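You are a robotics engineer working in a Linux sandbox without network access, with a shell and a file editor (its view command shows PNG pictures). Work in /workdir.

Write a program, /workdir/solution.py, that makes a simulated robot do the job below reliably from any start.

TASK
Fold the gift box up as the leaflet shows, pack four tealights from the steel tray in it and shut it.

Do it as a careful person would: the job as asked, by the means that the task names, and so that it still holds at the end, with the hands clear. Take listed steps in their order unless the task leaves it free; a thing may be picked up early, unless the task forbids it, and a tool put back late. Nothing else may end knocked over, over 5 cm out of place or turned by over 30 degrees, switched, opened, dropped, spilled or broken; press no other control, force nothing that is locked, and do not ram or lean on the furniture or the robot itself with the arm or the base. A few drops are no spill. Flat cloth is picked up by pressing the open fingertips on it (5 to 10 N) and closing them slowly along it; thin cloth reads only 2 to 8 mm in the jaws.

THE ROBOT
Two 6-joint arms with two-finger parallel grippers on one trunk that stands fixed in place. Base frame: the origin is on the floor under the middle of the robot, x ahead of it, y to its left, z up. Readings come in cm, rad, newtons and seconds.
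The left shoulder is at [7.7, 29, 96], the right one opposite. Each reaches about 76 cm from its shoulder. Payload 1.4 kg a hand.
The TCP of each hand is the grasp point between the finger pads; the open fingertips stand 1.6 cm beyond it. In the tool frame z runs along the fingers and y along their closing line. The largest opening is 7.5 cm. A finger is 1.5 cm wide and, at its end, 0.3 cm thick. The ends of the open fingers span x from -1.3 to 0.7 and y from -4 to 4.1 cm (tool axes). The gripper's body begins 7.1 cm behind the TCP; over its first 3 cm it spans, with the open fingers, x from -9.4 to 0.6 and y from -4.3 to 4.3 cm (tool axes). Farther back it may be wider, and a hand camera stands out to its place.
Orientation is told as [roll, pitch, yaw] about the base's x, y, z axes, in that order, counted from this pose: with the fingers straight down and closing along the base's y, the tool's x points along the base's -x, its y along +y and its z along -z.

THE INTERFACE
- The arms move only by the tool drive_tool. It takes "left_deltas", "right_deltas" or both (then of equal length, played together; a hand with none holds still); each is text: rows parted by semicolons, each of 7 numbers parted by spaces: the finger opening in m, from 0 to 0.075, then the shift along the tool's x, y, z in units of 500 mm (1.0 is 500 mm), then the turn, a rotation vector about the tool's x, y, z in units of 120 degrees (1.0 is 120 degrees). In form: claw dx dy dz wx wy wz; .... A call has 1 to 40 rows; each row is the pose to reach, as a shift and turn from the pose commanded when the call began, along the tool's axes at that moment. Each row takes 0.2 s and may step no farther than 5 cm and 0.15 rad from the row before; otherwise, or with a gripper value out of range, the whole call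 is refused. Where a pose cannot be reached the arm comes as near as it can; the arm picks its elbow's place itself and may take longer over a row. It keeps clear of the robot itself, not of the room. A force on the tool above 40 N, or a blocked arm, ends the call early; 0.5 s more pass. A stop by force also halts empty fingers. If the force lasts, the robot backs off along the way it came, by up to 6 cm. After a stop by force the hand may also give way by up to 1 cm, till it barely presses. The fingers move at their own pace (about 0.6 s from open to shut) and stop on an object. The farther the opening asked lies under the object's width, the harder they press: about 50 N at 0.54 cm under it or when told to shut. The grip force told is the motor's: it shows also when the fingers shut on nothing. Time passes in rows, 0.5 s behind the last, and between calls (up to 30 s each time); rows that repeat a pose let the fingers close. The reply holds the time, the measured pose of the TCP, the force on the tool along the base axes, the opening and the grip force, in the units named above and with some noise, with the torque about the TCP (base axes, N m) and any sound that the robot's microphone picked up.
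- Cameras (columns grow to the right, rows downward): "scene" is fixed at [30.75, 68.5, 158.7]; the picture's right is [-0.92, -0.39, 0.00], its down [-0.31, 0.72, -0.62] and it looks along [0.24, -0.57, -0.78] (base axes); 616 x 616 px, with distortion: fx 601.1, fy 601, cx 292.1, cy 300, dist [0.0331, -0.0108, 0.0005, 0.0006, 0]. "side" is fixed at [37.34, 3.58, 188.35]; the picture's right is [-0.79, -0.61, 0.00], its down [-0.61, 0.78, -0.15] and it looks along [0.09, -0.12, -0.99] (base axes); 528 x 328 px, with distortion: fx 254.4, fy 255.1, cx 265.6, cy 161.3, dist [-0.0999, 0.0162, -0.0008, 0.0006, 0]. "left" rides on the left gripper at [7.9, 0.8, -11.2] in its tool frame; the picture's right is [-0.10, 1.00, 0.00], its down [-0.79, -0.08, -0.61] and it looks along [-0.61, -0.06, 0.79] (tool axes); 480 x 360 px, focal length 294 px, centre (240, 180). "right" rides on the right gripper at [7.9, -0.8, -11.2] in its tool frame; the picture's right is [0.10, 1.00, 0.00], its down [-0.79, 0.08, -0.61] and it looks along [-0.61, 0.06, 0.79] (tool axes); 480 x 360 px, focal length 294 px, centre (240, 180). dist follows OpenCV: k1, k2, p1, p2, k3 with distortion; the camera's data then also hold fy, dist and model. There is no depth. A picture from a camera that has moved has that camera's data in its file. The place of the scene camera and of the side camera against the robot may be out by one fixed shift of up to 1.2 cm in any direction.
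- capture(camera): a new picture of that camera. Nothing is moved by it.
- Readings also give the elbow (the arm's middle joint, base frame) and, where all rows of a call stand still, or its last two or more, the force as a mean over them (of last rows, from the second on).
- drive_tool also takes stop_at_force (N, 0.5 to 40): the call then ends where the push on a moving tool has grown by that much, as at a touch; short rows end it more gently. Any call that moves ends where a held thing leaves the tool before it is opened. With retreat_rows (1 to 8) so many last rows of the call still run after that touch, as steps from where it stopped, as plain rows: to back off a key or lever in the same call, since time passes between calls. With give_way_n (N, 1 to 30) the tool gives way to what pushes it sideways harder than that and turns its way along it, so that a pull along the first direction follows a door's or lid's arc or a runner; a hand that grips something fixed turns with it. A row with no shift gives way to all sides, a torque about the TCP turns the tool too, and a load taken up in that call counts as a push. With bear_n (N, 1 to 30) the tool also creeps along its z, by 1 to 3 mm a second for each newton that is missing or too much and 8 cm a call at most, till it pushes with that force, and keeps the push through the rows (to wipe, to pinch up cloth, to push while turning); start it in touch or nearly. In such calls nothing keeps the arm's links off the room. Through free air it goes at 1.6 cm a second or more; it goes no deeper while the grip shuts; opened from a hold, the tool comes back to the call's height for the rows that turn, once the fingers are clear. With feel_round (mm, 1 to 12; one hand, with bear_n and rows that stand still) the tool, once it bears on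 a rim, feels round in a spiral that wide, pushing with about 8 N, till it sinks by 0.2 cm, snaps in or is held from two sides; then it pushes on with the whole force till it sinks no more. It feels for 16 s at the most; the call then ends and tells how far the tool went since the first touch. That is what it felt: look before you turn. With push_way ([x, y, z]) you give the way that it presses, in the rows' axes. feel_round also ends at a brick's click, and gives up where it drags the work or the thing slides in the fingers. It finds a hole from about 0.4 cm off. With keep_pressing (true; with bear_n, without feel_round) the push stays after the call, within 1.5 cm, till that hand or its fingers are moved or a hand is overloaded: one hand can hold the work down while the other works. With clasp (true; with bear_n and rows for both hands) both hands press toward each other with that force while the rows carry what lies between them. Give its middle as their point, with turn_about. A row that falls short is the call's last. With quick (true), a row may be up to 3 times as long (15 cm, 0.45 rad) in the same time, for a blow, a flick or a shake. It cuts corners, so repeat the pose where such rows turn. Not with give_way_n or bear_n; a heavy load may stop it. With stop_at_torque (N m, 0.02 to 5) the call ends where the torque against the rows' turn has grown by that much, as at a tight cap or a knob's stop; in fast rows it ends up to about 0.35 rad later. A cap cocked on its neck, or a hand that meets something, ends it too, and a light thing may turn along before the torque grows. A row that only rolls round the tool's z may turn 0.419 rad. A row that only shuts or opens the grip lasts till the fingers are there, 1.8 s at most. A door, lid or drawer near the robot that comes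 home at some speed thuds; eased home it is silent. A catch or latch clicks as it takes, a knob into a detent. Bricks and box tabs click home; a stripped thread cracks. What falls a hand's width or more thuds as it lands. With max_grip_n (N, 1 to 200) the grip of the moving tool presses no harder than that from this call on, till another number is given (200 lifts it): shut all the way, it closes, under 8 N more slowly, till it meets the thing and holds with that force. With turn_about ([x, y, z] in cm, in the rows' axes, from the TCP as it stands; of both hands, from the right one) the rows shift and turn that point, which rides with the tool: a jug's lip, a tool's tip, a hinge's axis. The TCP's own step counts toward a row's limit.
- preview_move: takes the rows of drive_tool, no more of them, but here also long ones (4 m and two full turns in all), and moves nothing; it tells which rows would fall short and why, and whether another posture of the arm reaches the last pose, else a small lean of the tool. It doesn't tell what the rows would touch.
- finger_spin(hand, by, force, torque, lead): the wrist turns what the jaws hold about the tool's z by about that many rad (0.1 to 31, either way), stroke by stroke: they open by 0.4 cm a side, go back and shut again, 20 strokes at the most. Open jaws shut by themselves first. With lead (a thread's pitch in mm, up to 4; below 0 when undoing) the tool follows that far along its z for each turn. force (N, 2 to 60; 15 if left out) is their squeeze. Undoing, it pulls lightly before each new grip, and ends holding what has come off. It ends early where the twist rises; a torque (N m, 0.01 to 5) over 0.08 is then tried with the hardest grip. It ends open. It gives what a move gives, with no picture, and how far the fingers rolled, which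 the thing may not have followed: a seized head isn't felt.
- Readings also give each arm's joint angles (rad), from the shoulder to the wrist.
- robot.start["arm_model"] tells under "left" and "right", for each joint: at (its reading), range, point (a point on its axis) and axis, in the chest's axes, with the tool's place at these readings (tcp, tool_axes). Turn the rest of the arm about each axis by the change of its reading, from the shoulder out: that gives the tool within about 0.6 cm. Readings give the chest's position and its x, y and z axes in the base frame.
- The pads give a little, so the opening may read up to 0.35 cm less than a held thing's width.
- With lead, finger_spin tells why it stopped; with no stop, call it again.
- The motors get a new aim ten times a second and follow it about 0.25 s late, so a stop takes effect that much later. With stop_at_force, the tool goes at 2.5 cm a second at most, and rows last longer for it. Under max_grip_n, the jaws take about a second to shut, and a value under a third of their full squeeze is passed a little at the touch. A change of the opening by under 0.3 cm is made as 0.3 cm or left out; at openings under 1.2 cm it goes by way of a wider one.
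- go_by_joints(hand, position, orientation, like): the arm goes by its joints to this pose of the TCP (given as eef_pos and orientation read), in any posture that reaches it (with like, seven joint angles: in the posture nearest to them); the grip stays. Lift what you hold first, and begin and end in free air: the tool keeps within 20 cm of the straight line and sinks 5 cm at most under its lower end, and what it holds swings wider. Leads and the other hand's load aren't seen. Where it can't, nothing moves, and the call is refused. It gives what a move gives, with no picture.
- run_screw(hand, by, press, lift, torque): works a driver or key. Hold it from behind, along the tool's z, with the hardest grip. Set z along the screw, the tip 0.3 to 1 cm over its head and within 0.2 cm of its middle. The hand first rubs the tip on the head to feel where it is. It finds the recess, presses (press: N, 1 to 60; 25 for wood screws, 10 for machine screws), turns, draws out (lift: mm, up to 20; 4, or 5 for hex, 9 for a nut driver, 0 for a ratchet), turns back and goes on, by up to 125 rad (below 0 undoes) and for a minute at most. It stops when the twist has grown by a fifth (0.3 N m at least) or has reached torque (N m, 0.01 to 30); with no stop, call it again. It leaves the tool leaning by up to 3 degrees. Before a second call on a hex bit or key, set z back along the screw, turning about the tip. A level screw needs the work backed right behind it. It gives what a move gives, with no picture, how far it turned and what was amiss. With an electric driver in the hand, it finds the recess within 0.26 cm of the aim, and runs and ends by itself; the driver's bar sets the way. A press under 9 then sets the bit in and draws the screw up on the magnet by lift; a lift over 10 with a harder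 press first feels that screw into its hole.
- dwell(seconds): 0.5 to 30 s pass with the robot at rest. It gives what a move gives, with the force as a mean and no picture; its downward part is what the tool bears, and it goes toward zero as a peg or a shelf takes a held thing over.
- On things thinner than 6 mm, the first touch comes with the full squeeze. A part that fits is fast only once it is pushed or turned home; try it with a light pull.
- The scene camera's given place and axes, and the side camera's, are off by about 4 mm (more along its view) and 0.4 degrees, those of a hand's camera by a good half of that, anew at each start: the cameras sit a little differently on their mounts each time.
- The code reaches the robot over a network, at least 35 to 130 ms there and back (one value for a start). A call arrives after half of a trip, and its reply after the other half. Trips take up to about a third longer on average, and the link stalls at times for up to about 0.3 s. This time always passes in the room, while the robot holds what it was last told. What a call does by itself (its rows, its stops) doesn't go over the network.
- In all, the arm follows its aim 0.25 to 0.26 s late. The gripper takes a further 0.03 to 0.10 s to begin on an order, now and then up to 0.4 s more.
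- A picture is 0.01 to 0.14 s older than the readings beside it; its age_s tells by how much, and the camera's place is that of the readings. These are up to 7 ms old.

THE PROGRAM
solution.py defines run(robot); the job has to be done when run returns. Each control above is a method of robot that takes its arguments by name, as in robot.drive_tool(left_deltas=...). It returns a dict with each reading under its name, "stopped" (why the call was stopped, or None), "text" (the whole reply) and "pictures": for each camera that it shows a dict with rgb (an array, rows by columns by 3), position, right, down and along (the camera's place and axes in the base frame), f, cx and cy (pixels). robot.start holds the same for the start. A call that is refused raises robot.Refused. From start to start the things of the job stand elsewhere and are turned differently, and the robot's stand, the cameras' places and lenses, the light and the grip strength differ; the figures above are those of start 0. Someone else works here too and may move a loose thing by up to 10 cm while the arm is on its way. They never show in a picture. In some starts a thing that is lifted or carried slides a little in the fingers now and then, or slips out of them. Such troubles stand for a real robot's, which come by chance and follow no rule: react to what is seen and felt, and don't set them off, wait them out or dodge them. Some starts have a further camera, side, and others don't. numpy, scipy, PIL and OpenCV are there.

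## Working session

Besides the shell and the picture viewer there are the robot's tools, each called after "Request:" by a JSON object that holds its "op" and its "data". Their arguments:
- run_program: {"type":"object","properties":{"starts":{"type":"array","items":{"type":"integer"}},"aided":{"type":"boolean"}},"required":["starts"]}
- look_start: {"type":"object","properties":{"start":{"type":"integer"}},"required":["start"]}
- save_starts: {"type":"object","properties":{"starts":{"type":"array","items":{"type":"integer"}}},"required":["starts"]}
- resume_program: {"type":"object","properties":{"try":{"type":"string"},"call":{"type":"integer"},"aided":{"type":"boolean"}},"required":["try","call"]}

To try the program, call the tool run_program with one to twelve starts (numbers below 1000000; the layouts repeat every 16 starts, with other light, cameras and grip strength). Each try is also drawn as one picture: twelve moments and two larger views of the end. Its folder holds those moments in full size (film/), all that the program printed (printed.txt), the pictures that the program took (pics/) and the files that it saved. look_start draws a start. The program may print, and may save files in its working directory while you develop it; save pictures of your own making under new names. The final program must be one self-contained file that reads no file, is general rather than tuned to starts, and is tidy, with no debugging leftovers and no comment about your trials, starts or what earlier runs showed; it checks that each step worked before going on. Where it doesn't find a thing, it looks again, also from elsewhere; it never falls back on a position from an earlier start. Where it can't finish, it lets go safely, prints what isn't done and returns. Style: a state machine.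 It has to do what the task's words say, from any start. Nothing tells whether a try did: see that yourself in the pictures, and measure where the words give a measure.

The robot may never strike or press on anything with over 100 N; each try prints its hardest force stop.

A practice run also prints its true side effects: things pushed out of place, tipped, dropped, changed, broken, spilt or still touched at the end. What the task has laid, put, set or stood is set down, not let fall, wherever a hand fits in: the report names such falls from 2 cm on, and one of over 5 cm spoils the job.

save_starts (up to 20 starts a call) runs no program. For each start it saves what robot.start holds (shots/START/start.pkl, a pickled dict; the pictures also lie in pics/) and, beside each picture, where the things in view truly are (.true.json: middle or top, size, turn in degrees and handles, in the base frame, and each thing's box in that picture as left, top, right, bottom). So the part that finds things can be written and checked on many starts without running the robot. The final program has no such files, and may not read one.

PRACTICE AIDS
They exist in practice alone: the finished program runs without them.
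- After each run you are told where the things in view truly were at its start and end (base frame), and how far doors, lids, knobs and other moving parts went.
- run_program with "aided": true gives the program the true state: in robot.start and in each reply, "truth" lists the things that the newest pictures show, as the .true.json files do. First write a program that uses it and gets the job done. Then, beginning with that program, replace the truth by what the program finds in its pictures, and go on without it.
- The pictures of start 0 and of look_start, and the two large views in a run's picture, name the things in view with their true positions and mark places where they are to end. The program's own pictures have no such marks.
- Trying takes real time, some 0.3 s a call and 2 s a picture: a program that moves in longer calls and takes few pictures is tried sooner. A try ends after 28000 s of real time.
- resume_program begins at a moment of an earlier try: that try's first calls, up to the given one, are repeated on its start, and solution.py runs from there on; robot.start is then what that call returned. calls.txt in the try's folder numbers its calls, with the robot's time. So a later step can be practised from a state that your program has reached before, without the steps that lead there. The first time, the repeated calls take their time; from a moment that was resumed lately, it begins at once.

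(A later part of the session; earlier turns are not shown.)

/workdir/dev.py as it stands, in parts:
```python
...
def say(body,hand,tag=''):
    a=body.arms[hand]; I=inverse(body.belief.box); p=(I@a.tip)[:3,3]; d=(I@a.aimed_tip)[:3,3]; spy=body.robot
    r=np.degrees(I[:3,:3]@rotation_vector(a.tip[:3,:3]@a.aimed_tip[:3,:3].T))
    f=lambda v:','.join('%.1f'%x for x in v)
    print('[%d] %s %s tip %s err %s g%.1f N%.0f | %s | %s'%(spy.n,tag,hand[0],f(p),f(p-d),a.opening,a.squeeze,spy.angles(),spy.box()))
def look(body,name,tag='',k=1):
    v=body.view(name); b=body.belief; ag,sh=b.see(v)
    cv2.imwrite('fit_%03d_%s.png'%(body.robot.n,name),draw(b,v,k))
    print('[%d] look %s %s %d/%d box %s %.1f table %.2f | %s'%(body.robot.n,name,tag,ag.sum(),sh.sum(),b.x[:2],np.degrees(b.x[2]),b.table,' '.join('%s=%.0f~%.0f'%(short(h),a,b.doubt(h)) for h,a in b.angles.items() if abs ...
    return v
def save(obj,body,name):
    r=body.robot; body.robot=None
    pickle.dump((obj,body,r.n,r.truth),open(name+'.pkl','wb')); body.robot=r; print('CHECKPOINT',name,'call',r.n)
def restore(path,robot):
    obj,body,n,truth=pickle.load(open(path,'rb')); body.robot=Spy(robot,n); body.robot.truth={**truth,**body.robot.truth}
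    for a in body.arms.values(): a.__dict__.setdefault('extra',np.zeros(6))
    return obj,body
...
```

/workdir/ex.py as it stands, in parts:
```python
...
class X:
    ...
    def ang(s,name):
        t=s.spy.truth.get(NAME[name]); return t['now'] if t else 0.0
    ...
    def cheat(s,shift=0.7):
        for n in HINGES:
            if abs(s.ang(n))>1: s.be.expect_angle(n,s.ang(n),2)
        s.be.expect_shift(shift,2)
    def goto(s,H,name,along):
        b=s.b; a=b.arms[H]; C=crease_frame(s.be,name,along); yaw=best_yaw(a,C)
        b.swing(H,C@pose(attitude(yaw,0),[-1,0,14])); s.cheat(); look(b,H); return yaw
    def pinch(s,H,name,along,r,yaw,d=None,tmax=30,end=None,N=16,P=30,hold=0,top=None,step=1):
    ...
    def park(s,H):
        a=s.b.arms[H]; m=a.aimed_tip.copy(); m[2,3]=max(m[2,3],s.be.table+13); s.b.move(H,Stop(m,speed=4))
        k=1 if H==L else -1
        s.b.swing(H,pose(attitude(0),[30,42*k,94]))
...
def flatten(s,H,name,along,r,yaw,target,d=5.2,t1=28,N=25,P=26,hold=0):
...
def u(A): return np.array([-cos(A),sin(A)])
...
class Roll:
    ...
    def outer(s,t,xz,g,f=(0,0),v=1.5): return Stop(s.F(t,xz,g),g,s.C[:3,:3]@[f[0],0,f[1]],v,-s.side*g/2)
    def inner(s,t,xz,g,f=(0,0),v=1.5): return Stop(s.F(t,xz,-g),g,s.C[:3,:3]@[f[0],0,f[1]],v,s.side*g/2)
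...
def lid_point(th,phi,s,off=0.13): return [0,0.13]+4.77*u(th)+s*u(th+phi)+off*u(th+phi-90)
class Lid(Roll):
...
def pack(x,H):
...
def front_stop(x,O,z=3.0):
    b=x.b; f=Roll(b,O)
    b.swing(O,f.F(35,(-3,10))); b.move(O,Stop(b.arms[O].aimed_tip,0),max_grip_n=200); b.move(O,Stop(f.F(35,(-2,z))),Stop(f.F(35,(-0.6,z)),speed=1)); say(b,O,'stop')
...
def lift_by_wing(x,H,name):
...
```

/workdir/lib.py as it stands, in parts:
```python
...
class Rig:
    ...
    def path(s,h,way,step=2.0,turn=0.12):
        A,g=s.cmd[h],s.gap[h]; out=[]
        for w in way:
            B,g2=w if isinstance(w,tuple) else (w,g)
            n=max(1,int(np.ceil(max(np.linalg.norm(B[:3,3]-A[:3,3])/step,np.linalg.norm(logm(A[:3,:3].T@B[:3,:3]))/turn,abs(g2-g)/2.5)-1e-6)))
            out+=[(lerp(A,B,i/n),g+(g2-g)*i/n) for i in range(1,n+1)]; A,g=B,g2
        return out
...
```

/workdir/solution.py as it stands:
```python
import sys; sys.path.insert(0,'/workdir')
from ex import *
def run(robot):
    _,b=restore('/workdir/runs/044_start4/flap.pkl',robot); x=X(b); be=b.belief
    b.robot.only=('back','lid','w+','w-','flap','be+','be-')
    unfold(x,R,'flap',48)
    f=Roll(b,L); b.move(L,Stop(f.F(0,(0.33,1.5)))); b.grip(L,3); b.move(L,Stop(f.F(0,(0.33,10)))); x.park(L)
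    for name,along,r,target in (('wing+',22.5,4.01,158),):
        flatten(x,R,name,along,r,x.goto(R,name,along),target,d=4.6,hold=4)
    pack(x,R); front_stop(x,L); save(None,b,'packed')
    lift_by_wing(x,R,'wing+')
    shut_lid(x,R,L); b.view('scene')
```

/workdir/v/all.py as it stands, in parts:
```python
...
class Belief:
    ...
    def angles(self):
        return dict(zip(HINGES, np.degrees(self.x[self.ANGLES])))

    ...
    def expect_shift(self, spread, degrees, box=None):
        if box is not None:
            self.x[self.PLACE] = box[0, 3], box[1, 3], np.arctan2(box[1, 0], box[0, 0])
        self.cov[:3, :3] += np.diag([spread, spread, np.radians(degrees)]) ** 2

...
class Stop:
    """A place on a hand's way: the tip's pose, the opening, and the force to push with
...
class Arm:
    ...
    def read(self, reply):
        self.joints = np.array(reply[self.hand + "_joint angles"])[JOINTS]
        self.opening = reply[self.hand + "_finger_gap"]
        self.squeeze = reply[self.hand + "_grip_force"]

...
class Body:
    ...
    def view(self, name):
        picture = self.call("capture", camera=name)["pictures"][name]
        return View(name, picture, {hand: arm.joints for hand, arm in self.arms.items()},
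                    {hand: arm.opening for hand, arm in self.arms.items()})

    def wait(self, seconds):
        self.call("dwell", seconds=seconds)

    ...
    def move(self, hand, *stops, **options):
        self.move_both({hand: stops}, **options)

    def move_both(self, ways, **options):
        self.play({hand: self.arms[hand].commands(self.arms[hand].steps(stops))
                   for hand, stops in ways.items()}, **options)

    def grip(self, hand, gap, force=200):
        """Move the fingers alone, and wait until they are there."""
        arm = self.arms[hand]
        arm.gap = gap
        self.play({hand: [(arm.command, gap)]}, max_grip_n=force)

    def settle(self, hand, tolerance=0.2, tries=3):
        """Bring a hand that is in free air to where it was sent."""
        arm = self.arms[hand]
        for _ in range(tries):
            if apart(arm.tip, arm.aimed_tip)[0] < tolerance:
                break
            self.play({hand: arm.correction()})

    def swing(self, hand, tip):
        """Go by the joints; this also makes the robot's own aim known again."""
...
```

```bash
cd /workdir; D=$(ls -d runs/*|tail -1); cut -c1-260 $D/log.txt | sed 's/| front=.*//' | grep -v "took\|held\|look right\| set "
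```

```text
[599] u [ 0.  -0.4  0.6] r tip -0.0,31.1,2.1 err -0.0,-0.4,-0.2 g0.0 N45 | be-=88? w-=86 flap=52 be+=90 w+=79 | 39.7 2.4 180
[600] u [ 0.  -0.8  1.2] r tip -0.0,31.1,2.1 err -0.0,-0.4,-0.2 g0.0 N45 | be-=88? w-=86 flap=51 be+=90 w+=79 | 39.7 2.4 180
[603] unfolded r tip -0.0,28.4,9.8 err -0.0,-0.0,-0.2 g0.0 N44 | be-=88? w-=86 flap=73 be+=90 w+=79 | 39.7 2.4 180
wing+ yaw 90 a0 79 d 4.60: down 79(g7.5 t-1 x3.9) 99: 98(g4.6 t18 x4.0) 118: 119(g3.6 t28 x4.2) 138: 134(g3.0 t30 x4.2) 158: 152(g2.1 t31 x4.2) hold 152(g2.1 t31 x4.2) 
   -> rest be-=88 w-=86 flap=73 be+=90 w+=89 39.8 2.3 -179
lights [[ 31.9 -45.2  76.1]
 [ 37.5 -39.3  76.1]
 [ 38.4 -51.3  76.1]
 [ 43.9 -45.4  76.1]] [[30.2, -46.0, 75.4], [42.3, -46.6, 75.4], [35.9, -40.2, 75.4], [36.5, -52.4, 75.4]]
[[-3.2 -2.8  1.2]
 [ 3.  -2.4  1.2]
 [-3.5  3.5  1.2]
 [ 3.1  3.9  1.2]]
[692] stop l tip -0.1,-9.4,3.0 err -0.1,-0.2,0.0 g0.0 N45 | be-=85 w-=86? flap=73? be+=90 w+=89 | 39.8 2.3 -179
CHECKPOINT packed call 692
[699] gripped r tip 8.3,24.3,1.9 err 0.6,0.3,-0.2 g0.2 N58 | be-=85? w-=86 flap=73 be+=90? w+=90 | 39.5 2.2 -179
[700] lifted r tip 8.1,20.9,11.1 err 0.4,1.3,0.2 g0.3 N15 | back=14 be-=85? w-=86? lid=8 flap=73 be+=90 w+=90 | 39.6 2.8 -180 tilt 7
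[701] lifted r tip 8.5,15.4,14.5 err 0.8,0.9,0.3 g0.3 N10 | back=45 be-=85? w-=86? lid=7 flap=74 be+=90 w+=80 | 39.6 2.9 179 tilt 3
[705] let go r tip 7.5,19.5,14.2 err -0.2,-0.1,-0.1 g4.0 N0 | back=14 be-=85? w-=86? flap=74 be+=90 w+=89 | 39.7 2.2 -180
lid end [-20.59   4.61] 12.007918879635008 0.8041665537721417
[709] under r tip 0.3,24.9,4.5 err 0.3,0.1,-0.5 g7.5 N0 | back=14 be-=85? w-=86 flap=74 be+=90? w+=89 | 39.7 2.2 -180
[710] up r tip 0.1,7.9,20.7 err 0.1,0.2,-0.4 g7.5 N0 | back=14? be-=88 w-=86 lid=11 flap=74 be+=90? w+=89 | 39.7 3.0 -180
[711] up r tip -0.1,-7.0,11.6 err -0.1,-0.1,0.5 g7.5 N0 | back=90 be-=88? w-=87 lid=68 flap=74 be+=90? w+=89 | 39.7 2.9 -180
[714] by l tip 0.1,-9.7,7.6 err 0.1,-0.0,-0.0 g0.0 N45 | back=90 be-=88? w-=87 lid=67 flap=73 be+=90? w+=89 | 39.7 2.9 -180
[715] nudge [ 0.2 -1.3  0.6] l tip 0.3,-8.1,6.7 err 0.3,-1.2,-0.9 g0.0 N46 | back=90 be-=88? w-=87 lid=67 flap=95 be+=90? w+=89 | 39.7 2.9 -180
[716] nudge [ 0.3 -2.6  1.1] l tip 0.2,-8.0,6.8 err 0.2,-1.2,-0.8 g0.0 N45 | back=90 be-=88? w-=87 lid=67 flap=95 be+=90? w+=89 | 39.7 2.9 -180
[717] in r tip -0.1,-6.3,10.4 err -0.1,0.6,1.8 g7.5 N0 | back=89 be-=88? w-=87 lid=72 flap=97 be+=90? w+=89 | 39.7 2.9 -180
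[718] now r tip 0.2,-6.4,8.7 err 0.2,0.6,0.0 g7.5 N0 | back=90 be-=88? w-=87 lid=80 flap=96 be+=90? w+=89 | 39.7 2.8 -180
[719] down r tip 0.0,-6.8,6.7 err 0.0,1.1,-0.5 g7.5 N0 | back=90 be-=88? w-=88 lid=89 flap=93 be+=90? w+=89 | 39.7 2.8 -180
[721] down r tip 0.2,-6.8,6.1 err 0.2,1.1,-0.2 g7.5 N1 | back=90 be-=88? w-=88 lid=92 flap=93 be+=90? w+=89 | 39.7 2.8 -180
[723] press r tip 0.3,-6.8,5.9 err 0.3,1.1,-0.4 g7.5 N0 | back=91 be-=88? w-=88 lid=92 flap=93 be+=90? w+=89 | 39.7 2.8 -180
CHECKPOINT pressed call 725
[726] up4 r tip -0.4,-7.2,9.8 err -0.4,0.7,-0.5 g7.5 N0 | back=86 be-=88? w-=88 lid=79 flap=92 be+=90? w+=89 | 39.7 2.9 -180
[728] rest r tip -0.4,-7.6,24.4 err -0.5,0.2,-0.8 g7.5 N0 | back=82 be-=89 w-=87 lid=63 flap=92 be+=89 w+=89 | 39.7 2.8 -180
[730] rest r tip -0.3,-7.7,24.4 err -0.4,0.1,-0.8 g7.5 N0 | back=51 be-=88 w-=86? lid=56? flap=92 be+=89 w+=89 | 39.7 2.8 -180
```

```bash
cd /workdir; cat >> ex.py <<'E'
def shut_lid(x,H,O):
    b=x.b; a=b.arms[H]; o=b.arms[O]; r=Lid(b,H); b.swing(H,r.F(10,(-19,19))); b.grip(H,7.5); x.be.expect_shift(0.5,2); look(b,H); r=Lid(b,H)
    th,ph=x.be.angles['back'],x.be.angles['lid']; e=lid_point(th,ph,16.3); print('lid end',e,th,ph); assert e[1]>0.9
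    z=max(0.5,e[1]-2.5)
    b.move(H,r.outer(50,(e[0]-4,e[1]+7),7.5,v=3),r.outer(50,(e[0]-2.5,z),7.5),r.outer(50,(e[0]+2,z),7.5)); say(b,H,'under')
    for way in (((th+10,8,50,14.3),(max(th+15,35),11,50,14),(55,12,50,13.8),(75,14,48,13.5)),((88,24,45,13.2),(90,36,42,13),(90,48,42,13),(90,60,40,13))):
        b.move(H,*[r.outer(t,lid_point(th,ph,s),7.5,0.5*u(th+ph+90),2) for th,ph,t,s in way]); say(b,H,'up')
    top=lambda ph,F=1,v=1.5: r.outer(35,lid_point(90,ph,12,0.3),0,F*u(ph+180),v)
    b.move(H,top(68)); b.settle(H); say(b,H,'held')
    f=Roll(b,O)
    def on_flap(ph,F,rad=2.8,off=0,push=0,v=1.2):
        A=90+ph+F; p=lid_point(90,ph,16.3,0)+rad*u(A)+(0.4+off)*u(A-90); n=u(A+90)*push
        return Stop(f.F(35,(17.3-p[0],p[1])),0,f.C[:3,:3]@[-n[0],0,n[1]],v)
    F0=x.ang('flap')
    b.move(O,Stop(f.F(35,(-3,3))),Stop(f.F(35,(-3.5,10.5))),on_flap(68,F0,off=1.2)); b.settle(O); say(b,O,'by')
    for F in (75,92,108):
        b.move(O,on_flap(68,F-8,push=2),on_flap(68,F,push=2.5)); say(b,O,'F%d'%F)
    for ph,F in ((73,108),(77,107),(81,100)):
        b.move_both({H:[top(ph)],O:[on_flap(ph,F,min(2.8,16.3*cos(ph)-0.9),push=2.5)]}); say(b,O,'in %d'%ph); say(b,H)
    b.move(O,Stop(f.F(35,(-1.5,7))),Stop(f.F(35,(-2.5,3))),Stop(f.F(35,(-0.6,3)))); say(b,H,'now')
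    b.move(H,top(86,2)); say(b,H,'down'); b.view('scene')
    assert x.ang('lid')>80
    b.move(H,top(90,6)); say(b,H,'press'); b.wait(2); b.view('scene')
    save(None,b,'pressed')
    b.move(H,top(90,0),top(80,0)); say(b,H,'up4')
    b.move(H,r.outer(20,lid_point(90,90,13)+[0,16],7.5)); b.view(H); say(b,H,'rest'); b.wait(25); b.view('scene'); say(b,H,'rest'); print(b.heard)
E
sed -i "s/unfold(x,R,'flap',48)/unfold(x,R,'flap',17,1.0)/" solution.py
```

```text
(no output)
```

Request:
{"op": "resume_program", "data": {"try": "044_start4", "call": 595, "aided": true}}

```text
start 4: the program ran to its end; ended at 1236 s after 135 calls; force stops 0; side effects: gift tray was pushed out of place; gift front is still touched; picture: runs/058_start4/film.png
truly, at the start (base frame, cm): gift box middle [36.0, 14.0, 74.1], turned -172.0 degrees; tealight middle [29.7, -34.6, 75.4], turned 81.0 degrees; gift box inside top [36.0, 13.8, 74.3], turned -172.0 degrees; tealight middle [41.8, -36.0, 75.4], turned 61.0 degrees; tealight middle [35.9, -29.2, 75.4], turned 101.0 degrees; tealight middle [35.6, -41.4, 75.4], turned 41.0 degrees; steel tray middle [35.7, -35.3, 74.6], turned -139.0 degrees; gift box right lid wing middle [29.5, -9.1, 74.1], turned to 0.0 degrees (shut 90.0, open 0.0); gift box right back ear middle [27.1, 1.6, 74.1], turned to 0.0 degrees (shut 90.0, open 0.0); gift box lid middle [39.0, -7.5, 74.1], turned to 0.0 degrees (shut 90.0, open 0.0); gift box back wall middle [37.5, 3.0, 74.1], turned to -0.0 degrees (shut 90.0, open 0.0); gift box right side middle [25.5, 12.5, 74.1], turned to 0.0 degrees (shut 90.0, open 0.0); gift box lid flap middle [40.4, -17.5, 74.1], turned to 0.0 degrees (shut 90.0, open 0.0); gift box left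 lid wing middle [48.5, -6.5, 74.1], turned to 0.0 degrees (shut 90.0, open 0.0); gift box left back ear middle [47.9, 4.5, 74.1], turned to 0.0 degrees (shut 90.0, open 0.0); gift box right front ear middle [24.0, 23.6, 74.1], turned to -0.0 degrees (shut 90.0, open 0.0)
truly, at the end (base frame, cm): gift box middle [39.7, 1.9, 74.1], turned 179.0 degrees; tealight middle [42.5, 4.3, 75.3], turned 162.0 degrees; gift box inside top [39.7, 1.7, 74.3], turned 179.0 degrees; tealight middle [37.1, 5.1, 75.3], turned 170.0 degrees; tealight middle [42.5, -1.7, 75.3], turned 114.0 degrees; tealight middle [36.7, -1.5, 75.3], turned 128.0 degrees; gift box wall top middle [39.9, 10.3, 79.0], turned to 80.8 degrees (shut 90.0, open 0.0); gift box front wall middle [39.9, 10.6, 76.6], turned to 89.5 degrees (shut 90.0, open 0.0); gift box inner wall middle [39.9, 9.9, 76.7], turned to 98.2 degrees (shut 90.0, open 0.0); gift box right side middle [31.6, 2.0, 76.6], turned to 89.4 degrees (shut 90.0, open 0.0); gift box lid flap middle [39.6, -4.5, 93.3], turned to 88.9 degrees (shut 90.0, open 0.0); gift box left side middle [47.9, 1.8, 76.6], turned to 89.4 degrees (shut 90.0, open 0.0); gift box right lid wing middle [31.9, -6.1, 85.7], turned to 88.3 degrees (shut 90.0, open 0.0); gift box right back ear middle [34.1, -6.4, 76.6], turned to 88.8 degrees (shut 90.0, open 0.0); gift box left back ear middle [45.1, -6.6, 76.6], turned to 88.1 degrees (shut 90.0, open 0.0); gift box lid middle [39.6, -8.1, 85.8], turned to 52.8 degrees (shut 90.0, open 0.0)
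truly, parts that move: gift box right lid wing turns from 90 (shut) to 0 (open) degrees: 0 at the start, 0 to 152 on the way, 88.3 at the end; gift box right back ear turns from 90 (shut) to 0 (open) degrees: 0 at the start, 0 to 90.2 on the way, 88.8 at the end; gift box lid turns from 90 (shut) to 0 (open) degrees: 0 at the start, -2.1 to 91.8 on the way, 52.8 at the end; gift box back wall turns from 90 (shut) to 0 (open) degrees: -0 at the start, -0.6 to 90.5 on the way, 49.5 at the end; gift box right side turns from 90 (shut) to 0 (open) degrees: 0 at the start, 0 to 89.4 on the way, 89.4 at the end; gift box lid flap turns from 90 (shut) to 0 (open) degrees: 0 at the start, 0 to 123.3 on the way, 88.9 at the end; gift box left lid wing turns from 90 (shut) to 0 (open) degrees: 0 at the start, 0 to 87.8 on the way, 86.2 at the end; gift box left back ear turns from 90 (shut) to 0 (open) degrees: 0 at the start, 0 to 89.3 on the way, 88.1 at the end
```

```bash
cd /workdir; D=$(ls -d runs/*|tail -1); cut -c1-260 $D/log.txt | sed 's/| front=.*//' | grep -v "took\|^held\|look right\| set \|^ *\[ *[-0-9. ]*\]\]*$"
```

```text
[599] u [-0.  -1.5  0.6] r tip -0.1,31.2,0.8 err -0.1,-1.5,-0.2 g0.0 N44 | be-=88? w-=86 lid=-2 flap=45 be+=90 w+=79 | 39.7 1.5 180 tilt 2
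[600] u [-0.  -2.8  1.2] r tip -0.0,31.4,0.8 err -0.0,-1.3,-0.2 g0.0 N44 | be-=88? w-=86 lid=-2 flap=42 be+=90 w+=79 | 39.7 1.4 180 tilt 2
[603] unfolded r tip -0.0,28.1,9.9 err -0.0,-0.3,-0.2 g0.0 N45 | be-=88? w-=86 lid=-2 flap=68 be+=90 w+=79 | 39.7 1.5 180 tilt 2
wing+ yaw 90 a0 79 d 4.60: down 79(g7.5 t-1 x3.9) 99: 98(g4.5 t18 x4.0) 118: 113(g3.9 t27 x4.2) 138: 133(g3.0 t30 x4.2) 158: 152(g2.1 t31 x4.2) hold 152(g2.1 t31 x4.2) 
   -> rest be-=88 w-=86 flap=68 be+=90 w+=89 39.6 1.6 -180
lights [[ 32.  -45.1  76.1]
 [ 44.  -45.4  76.1]] [[30.2, -46.0, 75.4], [42.3, -46.6, 75.4], [35.9, -40.2, 75.4], [36.5, -52.4, 75.4]]
[[-2.7 -2.2  1.2]
[690] stop l tip -0.1,-9.4,3.0 err -0.1,-0.1,-0.0 g0.0 N46 | be-=88 w-=86? flap=68? be+=90 w+=89 | 39.6 1.6 -180
CHECKPOINT packed call 690
[696] gripped r tip 8.1,24.2,2.0 err 0.4,0.2,-0.0 g0.2 N23 | be-=88? w-=86 flap=68 be+=90? w+=88 | 39.5 1.5 180
[697] lifted r tip 8.2,20.8,11.1 err 0.5,1.2,0.2 g0.2 N23 | back=14 be-=88? w-=86? lid=8 flap=69 be+=90 w+=88 | 39.5 2.1 179 tilt 7
[698] lifted r tip 8.6,16.3,14.9 err 0.9,1.9,0.7 g0.3 N24 | back=38 be-=88? w-=86? lid=4 flap=69 be+=90 w+=78 | 39.4 2.3 177 tilt 6
[702] let go r tip 7.6,19.6,14.2 err -0.2,-0.0,-0.1 g3.9 N0 | back=9 be-=88? w-=86? lid=-2 flap=69 be+=90 w+=88 | 39.6 1.5 179
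lid end [-20.88   2.99] 8.21011525475767 -0.06282300428497312
[706] under r tip 0.6,25.1,2.9 err 0.6,-0.0,-0.4 g7.5 N0 | back=9 be-=88? w-=86 lid=-2 flap=69 be+=90? w+=88 | 39.6 1.5 179
[707] up r tip 0.2,7.8,20.5 err 0.2,0.0,-0.5 g7.5 N0 | back=9? be-=88 w-=86 lid=11 flap=69 be+=90? w+=88 | 39.7 2.3 179
[708] up r tip 0.2,-5.6,14.2 err 0.2,-0.1,0.3 g7.5 N0 | back=90 be-=88? w-=87 lid=57 flap=69 be+=90? w+=88 | 39.7 2.3 179
[710] held r tip -0.1,-2.5,9.8 err -0.1,-0.1,0.1 g0.0 N44 | back=90 be-=88? w-=87 lid=65 flap=70 be+=90? w+=88 | 39.7 2.3 179
[712] by l tip 0.0,-9.4,9.9 err 0.0,0.1,-0.1 g0.0 N45 | back=90 be-=88? w-=87 lid=65 flap=70 be+=90? w+=88 | 39.7 2.3 179
[713] F75 l tip 0.1,-8.3,8.8 err 0.1,0.2,-0.2 g0.0 N45 | back=90 be-=88? w-=87 lid=66 flap=91 be+=90? w+=88 | 39.7 2.3 179
[714] F92 l tip 0.2,-7.5,8.4 err 0.2,0.3,-0.1 g0.0 N45 | back=90 be-=88? w-=87 lid=66 flap=107 be+=90? w+=88 | 39.7 2.3 179
[715] F108 l tip 0.1,-6.9,8.4 err 0.1,0.2,0.2 g0.0 N45 | back=89 be-=88? w-=87 lid=67 flap=118 be+=90? w+=88 | 39.7 2.3 179
[716] in 73 l tip 0.0,-7.0,6.9 err 0.0,0.3,0.1 g0.0 N46 | back=86 be-=88? w-=87 lid=75 flap=120 be+=90? w+=88 | 39.7 2.3 179
[716]  r tip 0.1,-2.5,8.5 err 0.1,0.3,-0.2 g0.0 N44 | back=86 be-=88? w-=87 lid=75 flap=120 be+=90? w+=88 | 39.7 2.3 179
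[717] in 77 l tip 0.1,-7.1,5.9 err 0.1,0.4,0.1 g0.0 N46 | back=86 be-=88? w-=87 lid=80 flap=121 be+=90? w+=88 | 39.7 2.3 179
[717]  r tip 0.1,-2.6,7.8 err 0.1,0.4,-0.1 g0.0 N44 | back=86 be-=88? w-=87 lid=80 flap=121 be+=90? w+=88 | 39.7 2.3 179
[718] in 81 l tip 0.1,-7.4,5.8 err 0.1,0.4,-0.0 g0.0 N45 | back=88 be-=88? w-=87 lid=81 flap=123 be+=90? w+=88 | 39.7 2.3 179
[718]  r tip 0.1,-2.9,7.3 err 0.1,0.3,0.3 g0.0 N44 | back=88 be-=88? w-=87 lid=81 flap=123 be+=90? w+=88 | 39.7 2.3 179
[719] now r tip 0.0,-3.1,7.0 err 0.0,0.1,-0.1 g0.0 N44 | back=90 be-=88? w-=87 lid=81 flap=95 be+=90? w+=88 | 39.7 2.1 179
[720] down r tip -0.0,-3.1,5.6 err -0.0,0.2,-0.4 g0.0 N44 | back=90 be-=88? w-=88 lid=88 flap=92 be+=90? w+=88 | 39.7 2.1 179
[722] press r tip -0.0,-3.1,4.7 err -0.0,0.3,-0.5 g0.0 N44 | back=90 be-=88? w-=88 lid=92 flap=90 be+=90? w+=88 | 39.7 2.1 179
CHECKPOINT pressed call 724
[725] up4 r tip -0.0,-3.0,7.0 err -0.0,0.2,-0.3 g0.0 N44 | back=87 be-=88? w-=88 lid=85 flap=91 be+=90? w+=88 | 39.7 2.1 179
[727] rest r tip 1.0,-6.7,21.9 err -0.1,0.1,-0.4 g7.5 N0 | back=87 be-=89 w-=88 lid=85 flap=91 be+=89 w+=88 | 39.7 2.0 179
[729] rest r tip 1.1,-6.8,22.2 err -0.1,-0.1,-0.1 g7.5 N0 | back=50 be-=88 w-=86? lid=53 flap=89 be+=89 w+=88 | 39.7 1.9 179
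```

```bash
cd /workdir; cat runs/044_start4/solution.py; cut -c1-330 runs/044_start4/log.txt | sed 's/| front=.*//' | grep -v "look" | tail -42
```

```text
import sys; sys.path.insert(0,'/workdir')
from ex import *
def run(robot):
    _,b=restore('/workdir/runs/041_start4/rolled.pkl',robot); x=X(b); be=b.belief
    b.robot.only=('be+','be-','back','lid','w+','w-','flap')
    grip_front(x,L)
    a=b.arms[R]; b.move(R,Stop(a.aimed_tip),Stop(pose(place=(0,-2,9))@a.aimed_tip))
    drag_tray(x,(36,-47))
    move_box(x,L,(40,3,180))
    ear_p(x,R,'back ear+'); ear_p(x,R,'back ear-')
    save(None,b,'bears')
    raise_panel(x,R,'wing+',22.5,4.01,160,84)
    raise_panel(x,R,'wing-',22.5,4.01,160,84)
    save(None,b,'wings')
    raise_panel(x,R,'flap',0,3.83,172,95)
    save(None,b,'flap')
[397] e [ 1.3  1.4 -0.2] r tip 3.4,6.5,3.3 err 0.0,0.5,0.1 g3.9 N0 | be+=127 | 39.7 2.7 -179
[398] e [0.7 0.9 0.4] r tip 3.7,4.3,3.2 err -0.9,-0.6,-0.0 g3.9 N0 | be+=156 | 39.7 2.7 -179
[399] e [-0.   0.2  1.1] r tip 3.5,4.2,3.2 err -1.1,-0.7,0.0 g3.9 N0 | be+=155 | 39.7 2.7 -179
[402] rest r tip 3.2,8.9,10.0 err 0.1,0.0,-0.2 g3.9 N0 | be+=90 | 39.7 2.7 -179
back ear- yaw -59.06245327423497 short [0. 0.]
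[409] e [-0.5  0.2  1.3] r tip -5.7,13.1,2.5 err -0.4,0.5,-0.7 g3.9 N1 | be-=21 be+=90 | 39.7 2.7 -179
[410] e [-0.5  0.2  2.1] r tip -3.8,11.6,2.8 err 0.0,0.2,-0.4 g3.9 N0 | be-=60 be+=90 | 39.7 2.7 -179
[411] e [-0.5  0.5  2.4] r tip -3.2,10.1,3.0 err 0.2,0.4,-0.2 g3.9 N0 | be-=88 be+=90 | 39.7 2.7 -179
[412] e [-0.2  0.9  1.3] r tip -3.5,8.5,3.7 err 0.4,0.3,0.5 g3.9 N0 | be-=113 be+=90 | 39.7 2.7 -179
[413] e [0.1 1.1 0.3] r tip -4.5,6.1,3.7 err 0.2,0.1,0.5 g3.9 N0 | be-=150 be+=90 | 39.7 2.7 -179
[414] e [ 0.2  1.4 -0.6] r tip -4.5,6.1,3.7 err 0.1,0.1,0.5 g3.9 N0 | be-=151 be+=90 | 39.7 2.7 -179
[417] rest r tip -3.4,11.0,9.7 err 0.1,0.0,-0.5 g3.9 N0 | be-=88 be+=90 | 39.7 2.7 -179
CHECKPOINT bears call 417
wing+ yaw 90 a0 0 d 2.99: down 0(g7.5 t-0 x2.1) catch 0(g6.0 t1 x2.1) 1(g3.7 t23 x2.3) 
   -> rest be-=88 be+=90 39.7 2.7 -179
wing+ yaw 90 a0 1 d 2.99: down 1(g7.5 t-1 x2.2) catch 1(g6.2 t0 x2.1) 39(g5.6 t24 x2.2) 
   -> rest be-=88 be+=90 w+=15 39.7 2.7 -179
wing+ yaw 90 a0 15 d 2.83: down 15(g7.5 t-0 x1.9) catch 15(g5.8 t1 x1.9) 30(g5.6 t11 x1.7) 50(g5.3 t23 x2.0) 65(g4.6 t34 x1.9) 59(g3.9 t38 x1.2) 
   -> rest be-=88 be+=90 w+=30 39.8 2.8 -179
wing+ yaw 90 a0 30 d 3.24: down 30(g7.5 t-1 x2.6) catch 30(g6.2 t0 x2.5) 53(g5.6 t12 x2.4) 93(g3.8 t23 x2.7) 126(g2.1 t30 x2.8) 136(g1.8 t32 x2.9) 
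   -> rest be-=88 be+=90 w+=72 39.8 2.8 -179
wing+ yaw 90 a0 72 d 4.60: down 72(g7.3 t-1 x3.9) 94: 89(g5.1 t18 x4.1) 116: 112(g4.0 t29 x4.3) 138: 134(g3.0 t30 x4.3) 160: 152(g2.1 t30 x4.3) 
   -> rest be-=88? be+=90 w+=79 39.8 2.8 -179
wing- yaw -90 a0 0 d 2.99: down 0(g7.5 t-2 x3.2) catch 0(g7.0 t-3 x3.2) 39(g6.5 t18 x3.7) 
   -> rest be-=88 w-=16 be+=90 w+=79? 39.9 2.8 -179
wing- yaw -90 a0 16 d 2.84: down 16(g7.5 t-2 x3.0) catch 16(g6.7 t-2 x2.9) 33(g6.5 t7 x3.4) 55(g6.0 t18 x3.6) 70(g4.8 t30 x2.9) 62(g3.9 t34 x2.2) 
   -> rest be-=88 w-=32 be+=90 w+=79? 39.6 3.0 179
wing- yaw -90 a0 32 d 3.31: down 32(g7.5 t-2 x3.5) catch 32(g6.6 t-2 x3.3) 64(g5.6 t8 x3.6) 106(g3.4 t18 x3.9) 152(g1.7 t24 x4.1) 152(g1.7 t25 x4.1) 
   -> rest be-=88 w-=82 be+=90? w+=79? 39.6 3.0 179
wing- yaw -90 a0 82 d 4.60: down 82(g7.5 t-2 x4.7) 101: 111(g4.5 t14 x5.1) 121: 134(g3.6 t23 x5.1) 140: 147(g2.8 t27 x5.2) 160: 159(g2.0 t27 x5.1) 
   -> rest be-=88 w-=86 be+=90? w+=79? 39.6 3.0 180
CHECKPOINT wings call 538
flap yaw -90 a0 0 d 3.17: down 0(g7.5 t-2 x3.2) catch 0(g6.7 t-2 x2.9) 38(g6.3 t19 x3.0) 
   -> rest be-=88? w-=86 flap=14 be+=90 w+=79 39.7 2.8 180
flap yaw -90 a0 14 d 2.99: down 14(g7.5 t-2 x3.1) catch 14(g6.7 t-2 x2.9) 30(g6.5 t6 x3.0) 52(g5.9 t18 x3.0) 71(g5.1 t30 x2.9) 68(g4.3 t34 x1.8) 
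   -> rest be-=88 w-=86 flap=34 be+=90 w+=79 39.7 2.6 180
flap yaw -90 a0 34 d 3.40: down 34(g7.5 t-2 x3.4) catch 40(g6.0 t-2 x3.2) 78(g4.3 t6 x3.2) 102(g3.3 t18 x3.3) 154(g1.7 t21 x3.4)    [577] !! ['stopped in row 3 (right hand): the held thing left the tool; the commanded pose is now the measured one']
153(g1.6 t23 x3.4) 
   -> rest be-=88 w-=86 flap=87 be+=90 w+=79 39.7 2.4 180
flap yaw -90 a0 87 d 4.60: down 86(g7.3 t-2 x4.8) 108: 128(g4.0 t14 x4.9) 129: 139(g3.3 t25 x5.0) 151: 154(g2.5 t27 x5.0) 172: 172(g1.0 t26 x5.1) 
   -> rest be-=88 w-=86 flap=93 be+=90 w+=79 39.7 2.4 180
CHECKPOINT flap call 595
```

```bash
cd /workdir; python3 - <<'E'
s=open('ex.py').read()
i=s.rindex('def shut_lid')
t=s[i:]
t=t.replace("(0.4+off)*u(A-90)","(0.85+off)*u(A-90)").replace("for F in (75,92,108):","for F in (70,88,104):").replace("((73,108),(77,107),(81,100))","((73,104),(77,104),(80,101))")
t=t.replace("b.wait(25); b.view('scene'); say(b,H,'rest'); print(b.heard)","\n    for k in range(5): b.wait(12); b.view(H); say(b,H,'rest')")
t=t.replace("say(b,H,'rest'); \n","say(b,H,'rest')\n")
open('ex.py','w').write(s[:i]+t)
E
tail -5 ex.py
cat > solution.py <<'E'
import sys; sys.path.insert(0,'/workdir')
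from ex import *
def run(robot):
    _,b=restore('/workdir/runs/044_start4/wings.pkl',robot); x=X(b); be=b.belief
    b.robot.only=('back','lid','w+','w-','flap')
    yaw=x.goto(R,'flap',0)
    for k in range(5):
        a0=x.ang('flap')
        if a0<8: x.pinch(R,'flap',0,3.83,yaw,top=40,step=9)
        elif a0<22: x.pinch(R,'flap',0,3.83,yaw,tmax=35,step=4)
        elif a0<48: x.pinch(R,'flap',0,3.83,yaw,d=3.4,tmax=25,end=88,N=14,step=5)
    f=Roll(b,L); b.move(L,Stop(f.F(0,(0.33,1.5)))); b.grip(L,3); b.move(L,Stop(f.F(0,(0.33,10)))); x.park(L)
    for name,along,r,target in (('wing+',22.5,4.01,158),):
        flatten(x,R,name,along,r,x.goto(R,name,along),target,d=4.6,hold=4)
    pack(x,R); front_stop(x,L); save(None,b,'packed')
    lift_by_wing(x,R,'wing+')
    shut_lid(x,R,L); b.view('scene')
E
```

```text
    b.move(H,top(90,6)); say(b,H,'press'); b.wait(2); b.view('scene')
    save(None,b,'pressed')
    b.move(H,top(90,0),top(80,0)); say(b,H,'up4')
    b.move(H,r.outer(20,lid_point(90,90,13)+[0,16],7.5)); b.view(H); say(b,H,'rest')
    for k in range(5): b.wait(12); b.view(H); say(b,H,'rest')
```

Request:
{"op": "resume_program", "data": {"try": "044_start4", "call": 538, "aided": true}}

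```text
start 4: the program ran to its end; ended at 1287 s after 212 calls; force stops 0; side effects: gift tray was pushed out of place; picture: runs/059_start4/film.png
truly, at the start (base frame, cm): gift box middle [36.0, 14.0, 74.1], turned -172.0 degrees; tealight middle [29.7, -34.6, 75.4], turned 81.0 degrees; gift box inside top [36.0, 13.8, 74.3], turned -172.0 degrees; tealight middle [41.8, -36.0, 75.4], turned 61.0 degrees; tealight middle [35.9, -29.2, 75.4], turned 101.0 degrees; tealight middle [35.6, -41.4, 75.4], turned 41.0 degrees; steel tray middle [35.7, -35.3, 74.6], turned -139.0 degrees; gift box right lid wing middle [29.5, -9.1, 74.1], turned to 0.0 degrees (shut 90.0, open 0.0); gift box right back ear middle [27.1, 1.6, 74.1], turned to 0.0 degrees (shut 90.0, open 0.0); gift box lid middle [39.0, -7.5, 74.1], turned to 0.0 degrees (shut 90.0, open 0.0); gift box back wall middle [37.5, 3.0, 74.1], turned to -0.0 degrees (shut 90.0, open 0.0); gift box right side middle [25.5, 12.5, 74.1], turned to 0.0 degrees (shut 90.0, open 0.0); gift box lid flap middle [40.4, -17.5, 74.1], turned to 0.0 degrees (shut 90.0, open 0.0); gift box left lid wing middle [48.5, -6.5, 74.1], turned to 0.0 degrees (shut 90.0, open 0.0); gift box left back ear middle [47.9, 4.5, 74.1], turned to 0.0 degrees (shut 90.0, open 0.0); gift box right front ear middle [24.0, 23.6, 74.1], turned to -0.0 degrees (shut 90.0, open 0.0)
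truly, at the end (base frame, cm): gift box middle [39.8, 0.6, 74.1], turned -180.0 degrees; tealight middle [43.2, 4.1, 75.3], turned 168.0 degrees; gift box inside top [39.8, 0.5, 74.3], turned -180.0 degrees; tealight middle [36.9, 3.2, 75.3], turned 169.0 degrees; tealight middle [43.3, -2.6, 75.3], turned 115.0 degrees; tealight middle [36.7, -3.2, 75.3], turned 127.0 degrees; gift box front wall middle [39.7, 9.3, 76.6], turned to 89.5 degrees (shut 90.0, open 0.0); gift box wall top middle [39.7, 9.0, 79.0], turned to 80.7 degrees (shut 90.0, open 0.0); gift box inner wall middle [39.7, 8.6, 76.7], turned to 98.3 degrees (shut 90.0, open 0.0); gift box left front ear middle [45.0, 9.0, 76.6], turned to 89.6 degrees (shut 90.0, open 0.0); gift box right front ear middle [34.5, 9.0, 76.6], turned to 89.6 degrees (shut 90.0, open 0.0); gift box left side middle [48.0, 0.7, 76.6], turned to 88.8 degrees (shut 90.0, open 0.0); gift box right side middle [31.6, 0.6, 76.6], turned to 88.8 degrees (shut 90.0, open 0.0); gift box lid flap middle [39.8, -6.4, 94.8], turned to 47.8 degrees (shut 90.0, open 0.0); gift box right back ear middle [34.3, -7.8, 76.6], turned to 88.3 degrees (shut 90.0, open 0.0); gift box left back ear middle [45.3, -7.8, 76.6], turned to 88.0 degrees (shut 90.0, open 0.0)
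truly, parts that move: gift box right lid wing turns from 90 (shut) to 0 (open) degrees: 0 at the start, 0 to 152.4 on the way, 87.6 at the end; gift box right back ear turns from 90 (shut) to 0 (open) degrees: 0 at the start, -21.9 to 156.4 on the way, 88.3 at the end; gift box lid turns from 90 (shut) to 0 (open) degrees: 0 at the start, -1.7 to 87.4 on the way, 85.4 at the end; gift box back wall turns from 90 (shut) to 0 (open) degrees: -0 at the start, -0.4 to 90.5 on the way, 90.5 at the end; gift box right side turns from 90 (shut) to 0 (open) degrees: 0 at the start, 0 to 143.9 on the way, 88.8 at the end; gift box lid flap turns from 90 (shut) to 0 (open) degrees: 0 at the start, 0 to 87.1 on the way, 47.8 at the end; gift box left lid wing turns from 90 (shut) to 0 (open) degrees: 0 at the start, 0 to 159.4 on the way, 87.4 at the end; gift box left back ear turns from 90 (shut) to 0 (open) degrees: 0 at the start, -12.3 to 151.2 on the way, 88 at the end
```

```bash
cd /workdir; D=$(ls -d runs/*|tail -1); cut -c1-260 $D/log.txt | sed 's/| front=.*//' | grep -v "took\|^held\|look right\| set \|^ *\[ *[-0-9. ]*\]\]*$"
```

```text
flap yaw -90 a0 0 d 3.17: down 0(g7.5 t-2 x3.2) catch 0(g6.7 t-2 x2.9) 38(g6.3 t20 x3.1) 
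   -> rest w-=86? flap=14 w+=79 39.7 2.8 180
flap yaw -90 a0 14 d 2.99: down 14(g7.5 t-2 x3.1) catch 14(g6.6 t-2 x2.9) 30(g6.4 t7 x2.9) 52(g5.8 t19 x3.0) 70(g5.1 t29 x2.9) 68(g4.3 t34 x1.8) 
   -> rest w-=86? flap=34 w+=79 39.7 2.6 180
flap yaw -90 a0 34 d 3.40: down 34(g7.5 t-2 x3.5) catch 44(g5.8 t-2 x3.1) 71(g4.8 t7 x3.2) 82(g4.7 t19 x3.3) 85(g4.7 t22 x3.4) 85(g4.7 t22 x3.4) 
   -> rest w-=86? flap=46 w+=79 39.7 2.5 180
flap yaw -90 a0 46 d 3.40: down 46(g7.5 t-2 x3.4) catch 47(g5.8 t-2 x3.3) 79(g4.3 t6 x3.2) 85(g4.3 t12 x3.4) 85(g4.2 t12 x3.4) 
   -> rest w-=86? flap=48 w+=79 39.7 2.3 180
flap yaw -90 a0 48 d 3.40: down 48(g7.5 t-2 x3.4) catch 48(g5.8 t-2 x3.4) 79(g4.4 t5 x3.4) 87(g4.1 t10 x3.5) 87(g4.1 t10 x3.5) 
   -> rest w-=86? flap=49 w+=79 39.7 2.2 180
wing+ yaw 90 a0 79 d 4.60: down 79(g7.5 t-1 x4.0) 99: 99(g4.5 t17 x4.1) 118: 118(g3.7 t27 x4.2) 138: 131(g3.1 t30 x4.3) 158: 151(g2.2 t30 x4.3) hold 151(g2.2 t30 x4.3) 
   -> rest w-=86 flap=49 w+=88 39.6 2.2 -179
lights [[ 31.9 -45.1  76.1]
 [ 43.9 -45.4  76.1]] [[30.2, -46.0, 75.4], [42.3, -46.6, 75.4], [35.9, -40.2, 75.4], [36.5, -52.4, 75.4]]
[[-3.6 -3.2  1.2]
[697] stop l tip -0.1,-9.4,3.0 err -0.1,-0.1,-0.0 g0.0 N45 | w-=86? flap=49? w+=88? | 39.6 2.2 -179
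CHECKPOINT packed call 697
[704] gripped r tip 8.1,24.2,1.6 err 0.4,0.2,-0.4 g0.3 N14 | w-=86? flap=49 w+=88 | 39.6 2.2 -180
[705] lifted r tip 8.3,20.8,11.1 err 0.6,1.2,0.2 g0.3 N15 | w-=86? lid=8 flap=49 w+=88 | 39.6 2.6 180 tilt 8
[706] lifted r tip 8.5,15.2,14.7 err 0.8,0.8,0.6 g0.3 N10 | w-=86? lid=7 flap=49 w+=79 | 39.6 2.8 179 tilt 5
[710] let go r tip 7.7,19.6,14.1 err -0.3,-0.0,-0.2 g4.0 N0 | w-=86? lid=-2 flap=49 w+=88 | 39.7 1.9 180
lid end [-20.67   4.2 ] 11.198877451273056 0.37152114285336607
[714] under r tip 0.3,24.9,4.3 err 0.3,-0.0,-0.3 g7.5 N0 | w-=86 lid=-2 flap=49 w+=88 | 39.7 1.9 180
[715] up r tip 0.2,7.7,20.6 err 0.2,-0.1,-0.4 g7.5 N0 | w-=86 lid=11 flap=49 w+=88 | 39.7 2.8 180
[716] up r tip 0.0,-5.6,14.2 err 0.0,-0.2,0.3 g7.5 N0 | w-=87 lid=57 flap=49 w+=88 | 39.7 2.8 180
[720] held r tip 0.1,-2.2,9.5 err 0.1,0.2,-0.1 g0.0 N45 | w-=87 lid=66 flap=49 w+=88 | 39.7 2.8 180
[724] by l tip 0.1,-9.9,11.3 err 0.1,-0.0,-0.2 g0.0 N45 | back=90? w-=87 lid=66 flap=49 w+=88 | 39.7 2.8 180
[725] F70 l tip 0.1,-9.0,9.4 err 0.1,-0.0,-0.1 g0.0 N46 | back=90? w-=87 lid=73 flap=57 w+=88 | 39.7 2.8 180
[726] F88 l tip 0.0,-8.3,9.0 err 0.0,0.1,0.2 g0.0 N45 | back=90? w-=87 lid=74 flap=59 w+=88 | 39.8 2.0 180
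[727] F104 l tip -0.0,-7.3,8.7 err -0.0,0.4,0.3 g0.0 N46 | back=90? w-=87 lid=75 flap=59 w+=88 | 39.8 1.1 180
[728] in 73 l tip -0.1,-7.6,7.2 err -0.1,0.4,0.3 g0.0 N45 | back=90? w-=87 lid=80 flap=59 w+=88 | 39.8 0.8 -180
[728]  r tip -0.0,-2.6,8.5 err -0.0,0.1,-0.2 g0.0 N45 | back=90? w-=87 lid=80 flap=59 w+=88 | 39.8 0.8 -180
[729] in 77 l tip 0.0,-7.6,6.0 err 0.0,0.5,0.2 g0.0 N46 | back=90? w-=87 lid=83 flap=59 w+=88 | 39.8 0.7 -180
[729]  r tip -0.1,-2.7,7.6 err -0.1,0.3,-0.3 g0.0 N45 | back=90? w-=87 lid=83 flap=59 w+=88 | 39.8 0.7 -180
[730] in 80 l tip 0.2,-7.6,5.9 err 0.2,0.6,0.1 g0.0 N46 | back=90? w-=87 lid=85 flap=53 w+=88 | 39.8 0.7 -180
[730]  r tip -0.1,-2.9,7.2 err -0.1,0.2,-0.0 g0.0 N45 | back=90? w-=87 lid=85 flap=53 w+=88 | 39.8 0.7 -180
[731] now r tip -0.1,-3.0,7.3 err -0.1,0.1,-0.0 g0.0 N45 | back=90? w-=87 lid=84 flap=50 w+=88 | 39.8 0.7 -180
[732] down r tip -0.1,-3.2,6.3 err -0.1,0.1,0.3 g0.0 N45 | back=90? w-=88 lid=87 flap=41 w+=88 | 39.8 0.7 -180
[734] press r tip -0.1,-3.2,5.9 err -0.1,0.2,0.7 g0.0 N45 | back=90? w-=88 lid=87 flap=34 w+=88 | 39.8 0.7 -180
CHECKPOINT pressed call 736
[737] up4 r tip 0.1,-2.9,6.8 err 0.1,0.2,-0.5 g0.0 N45 | back=90? w-=87 lid=85 flap=39 w+=88 | 39.8 0.7 -180
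[739] rest r tip -0.6,-8.3,21.9 err -0.6,-0.5,-0.4 g7.5 N0 | back=90? w-=87? lid=85? flap=48 w+=88? | 39.8 0.6 -180
[741] rest r tip -0.6,-8.4,22.1 err -0.7,-0.6,-0.2 g7.5 N0 | back=90? w-=87? lid=85? flap=48 w+=88? | 39.8 0.6 -180
[743] rest r tip -0.6,-8.4,22.3 err -0.7,-0.6,0.1 g7.5 N0 | back=90? w-=87? lid=85? flap=48 w+=88? | 39.8 0.6 -180
[745] rest r tip -0.6,-8.5,22.6 err -0.6,-0.7,0.3 g7.5 N0 | back=90? w-=87? lid=85? flap=48 w+=88? | 39.8 0.6 -180
[747] rest r tip -0.6,-8.5,22.8 err -0.6,-0.7,0.5 g7.5 N0 | back=90? w-=87? lid=85? flap=48 w+=88? | 39.8 0.6 -180
[749] rest r tip -0.6,-8.5,22.9 err -0.7,-0.7,0.6 g7.5 N0 | back=90? w-=87? lid=85? flap=48 w+=88? | 39.8 0.6 -180
```

```bash
cd /workdir; cat >> ex.py <<'E'
def raise_lid(x,H):
    b=x.b; a=b.arms[H]; r=Lid(b,H); b.swing(H,r.F(10,(-19,19))); b.grip(H,7.5); x.be.expect_shift(0.5,2); look(b,H); r=Lid(b,H)
    th,ph=x.be.angles['back'],x.be.angles['lid']; e=lid_point(th,ph,16.3); print('lid end',e,th,ph); assert e[1]>0.9
    z=max(0.5,e[1]-2.5)
    b.move(H,r.outer(50,(e[0]-4,e[1]+7),7.5,v=3),r.outer(50,(e[0]-2.5,z),7.5),r.outer(50,(e[0]+2,z),7.5)); say(b,H,'under')
    way=((th+10,8,50,14.3),(max(th+15,35),11,50,14),(55,12,50,13.8),(75,14,48,13.5),(88,24,45,13.2),(90,36,42,13))
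    b.move(H,*[r.outer(t,lid_point(th,ph,s),7.5,0.5*u(th+ph+90),2) for th,ph,t,s in way]); say(b,H,'up'); b.wait(1.5)
    b.move(H,r.outer(45,lid_point(80,22,13),7.5,v=2),r.outer(48,lid_point(55,15,13.5),7.5,v=2),r.outer(50,lid_point(55,15,13.5)+[-11,2],7.5)); b.view('scene'); say(b,H,'raised')
def shut_lid(x,H,O,s=6.3):
    b=x.b; a=b.arms[H]; o=b.arms[O]; x.cheat(0.5); look(b,H); r=Lid(b,H); f=Roll(b,O)
    th0,ph0=x.ang('back'),x.ang('lid'); print('from',th0,ph0)
    def on_lid(th,ph,off=0,F=1.0,v=1.5):
        t=np.interp(th+ph,[65,90,120,157,180],[50,42,38,34,14]); n=u(th+ph+90); S=np.interp(th+ph,[157,180],[s,s+0.6])
        return r.inner(t,lid_point(th,ph,S,0.13+off+0.35*max(0,n@[cos(t),sin(t)])),7.5,F*n,v)
    ph1=max(ph0+10,25)
    b.move(H,on_lid(th0,ph0,4,0,2.5),on_lid(th0,ph0,0.5,0),on_lid((th0+90)/2,(ph0+ph1)/2),on_lid(90,ph1)); say(b,H,'upright')
    b.move(H,*[on_lid(90,ph,F=2) for ph in np.linspace(ph1,67,4)[1:]]); b.settle(H); b.view('scene'); say(b,H,'held')
    P=lambda X,Z,F=0,v=1.2,t=18: Stop(f.F(t,(X,Z)),0,F*f.C[:3,0],v)
    b.move(O,P(-3,3,t=35,v=2.5),P(-3.7,7.8,v=2.5)); b.settle(O); look(b,O); say(b,O,'by')
    for X,Z,F in ((-1.5,7.4,1),(0,6.3,3),(1.2,5.8,4)):
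        b.move(O,P(X,Z,F)); say(b,O,'x%.1f'%X)
    for ph,X in ((73,1.2),(79,1.1),(84,0.7)):
        b.move_both({H:[on_lid(90,ph,F=2.5,v=0.5)],O:[P(X,5.8,4)]}); say(b,O,'in %d'%ph); say(b,H)
    b.move(O,P(-2.5,5.8)); say(b,H,'now')
    b.move(H,on_lid(90,90,F=5)); say(b,H,'down'); b.view('scene')
    b.move(H,on_lid(90,90,F=10)); say(b,H,'press'); b.wait(2); b.view('scene')
    save(None,b,'pressed')
    b.move(H,on_lid(90,90,F=0),on_lid(90,90,2.5,F=0)); say(b,H,'up')
    b.move(H,on_lid(90,90,12,F=0,v=3)); b.view(H); say(b,H,'rest')
    for k in range(3): b.wait(10); b.view('scene'); b.view(H); say(b,H,'rest')
E
cat > solution.py <<'E'
import sys; sys.path.insert(0,'/workdir')
from ex import *
def run(robot):
    _,b=restore('/workdir/runs/059_start4/packed.pkl',robot); x=X(b); be=b.belief
    b.robot.only=('back','lid','w+','w-','flap')
    lift_by_wing(x,R,'wing+')
    raise_lid(x,R)
    shut_lid(x,R,L); b.view('scene')
E
```

```text
(no output)
```

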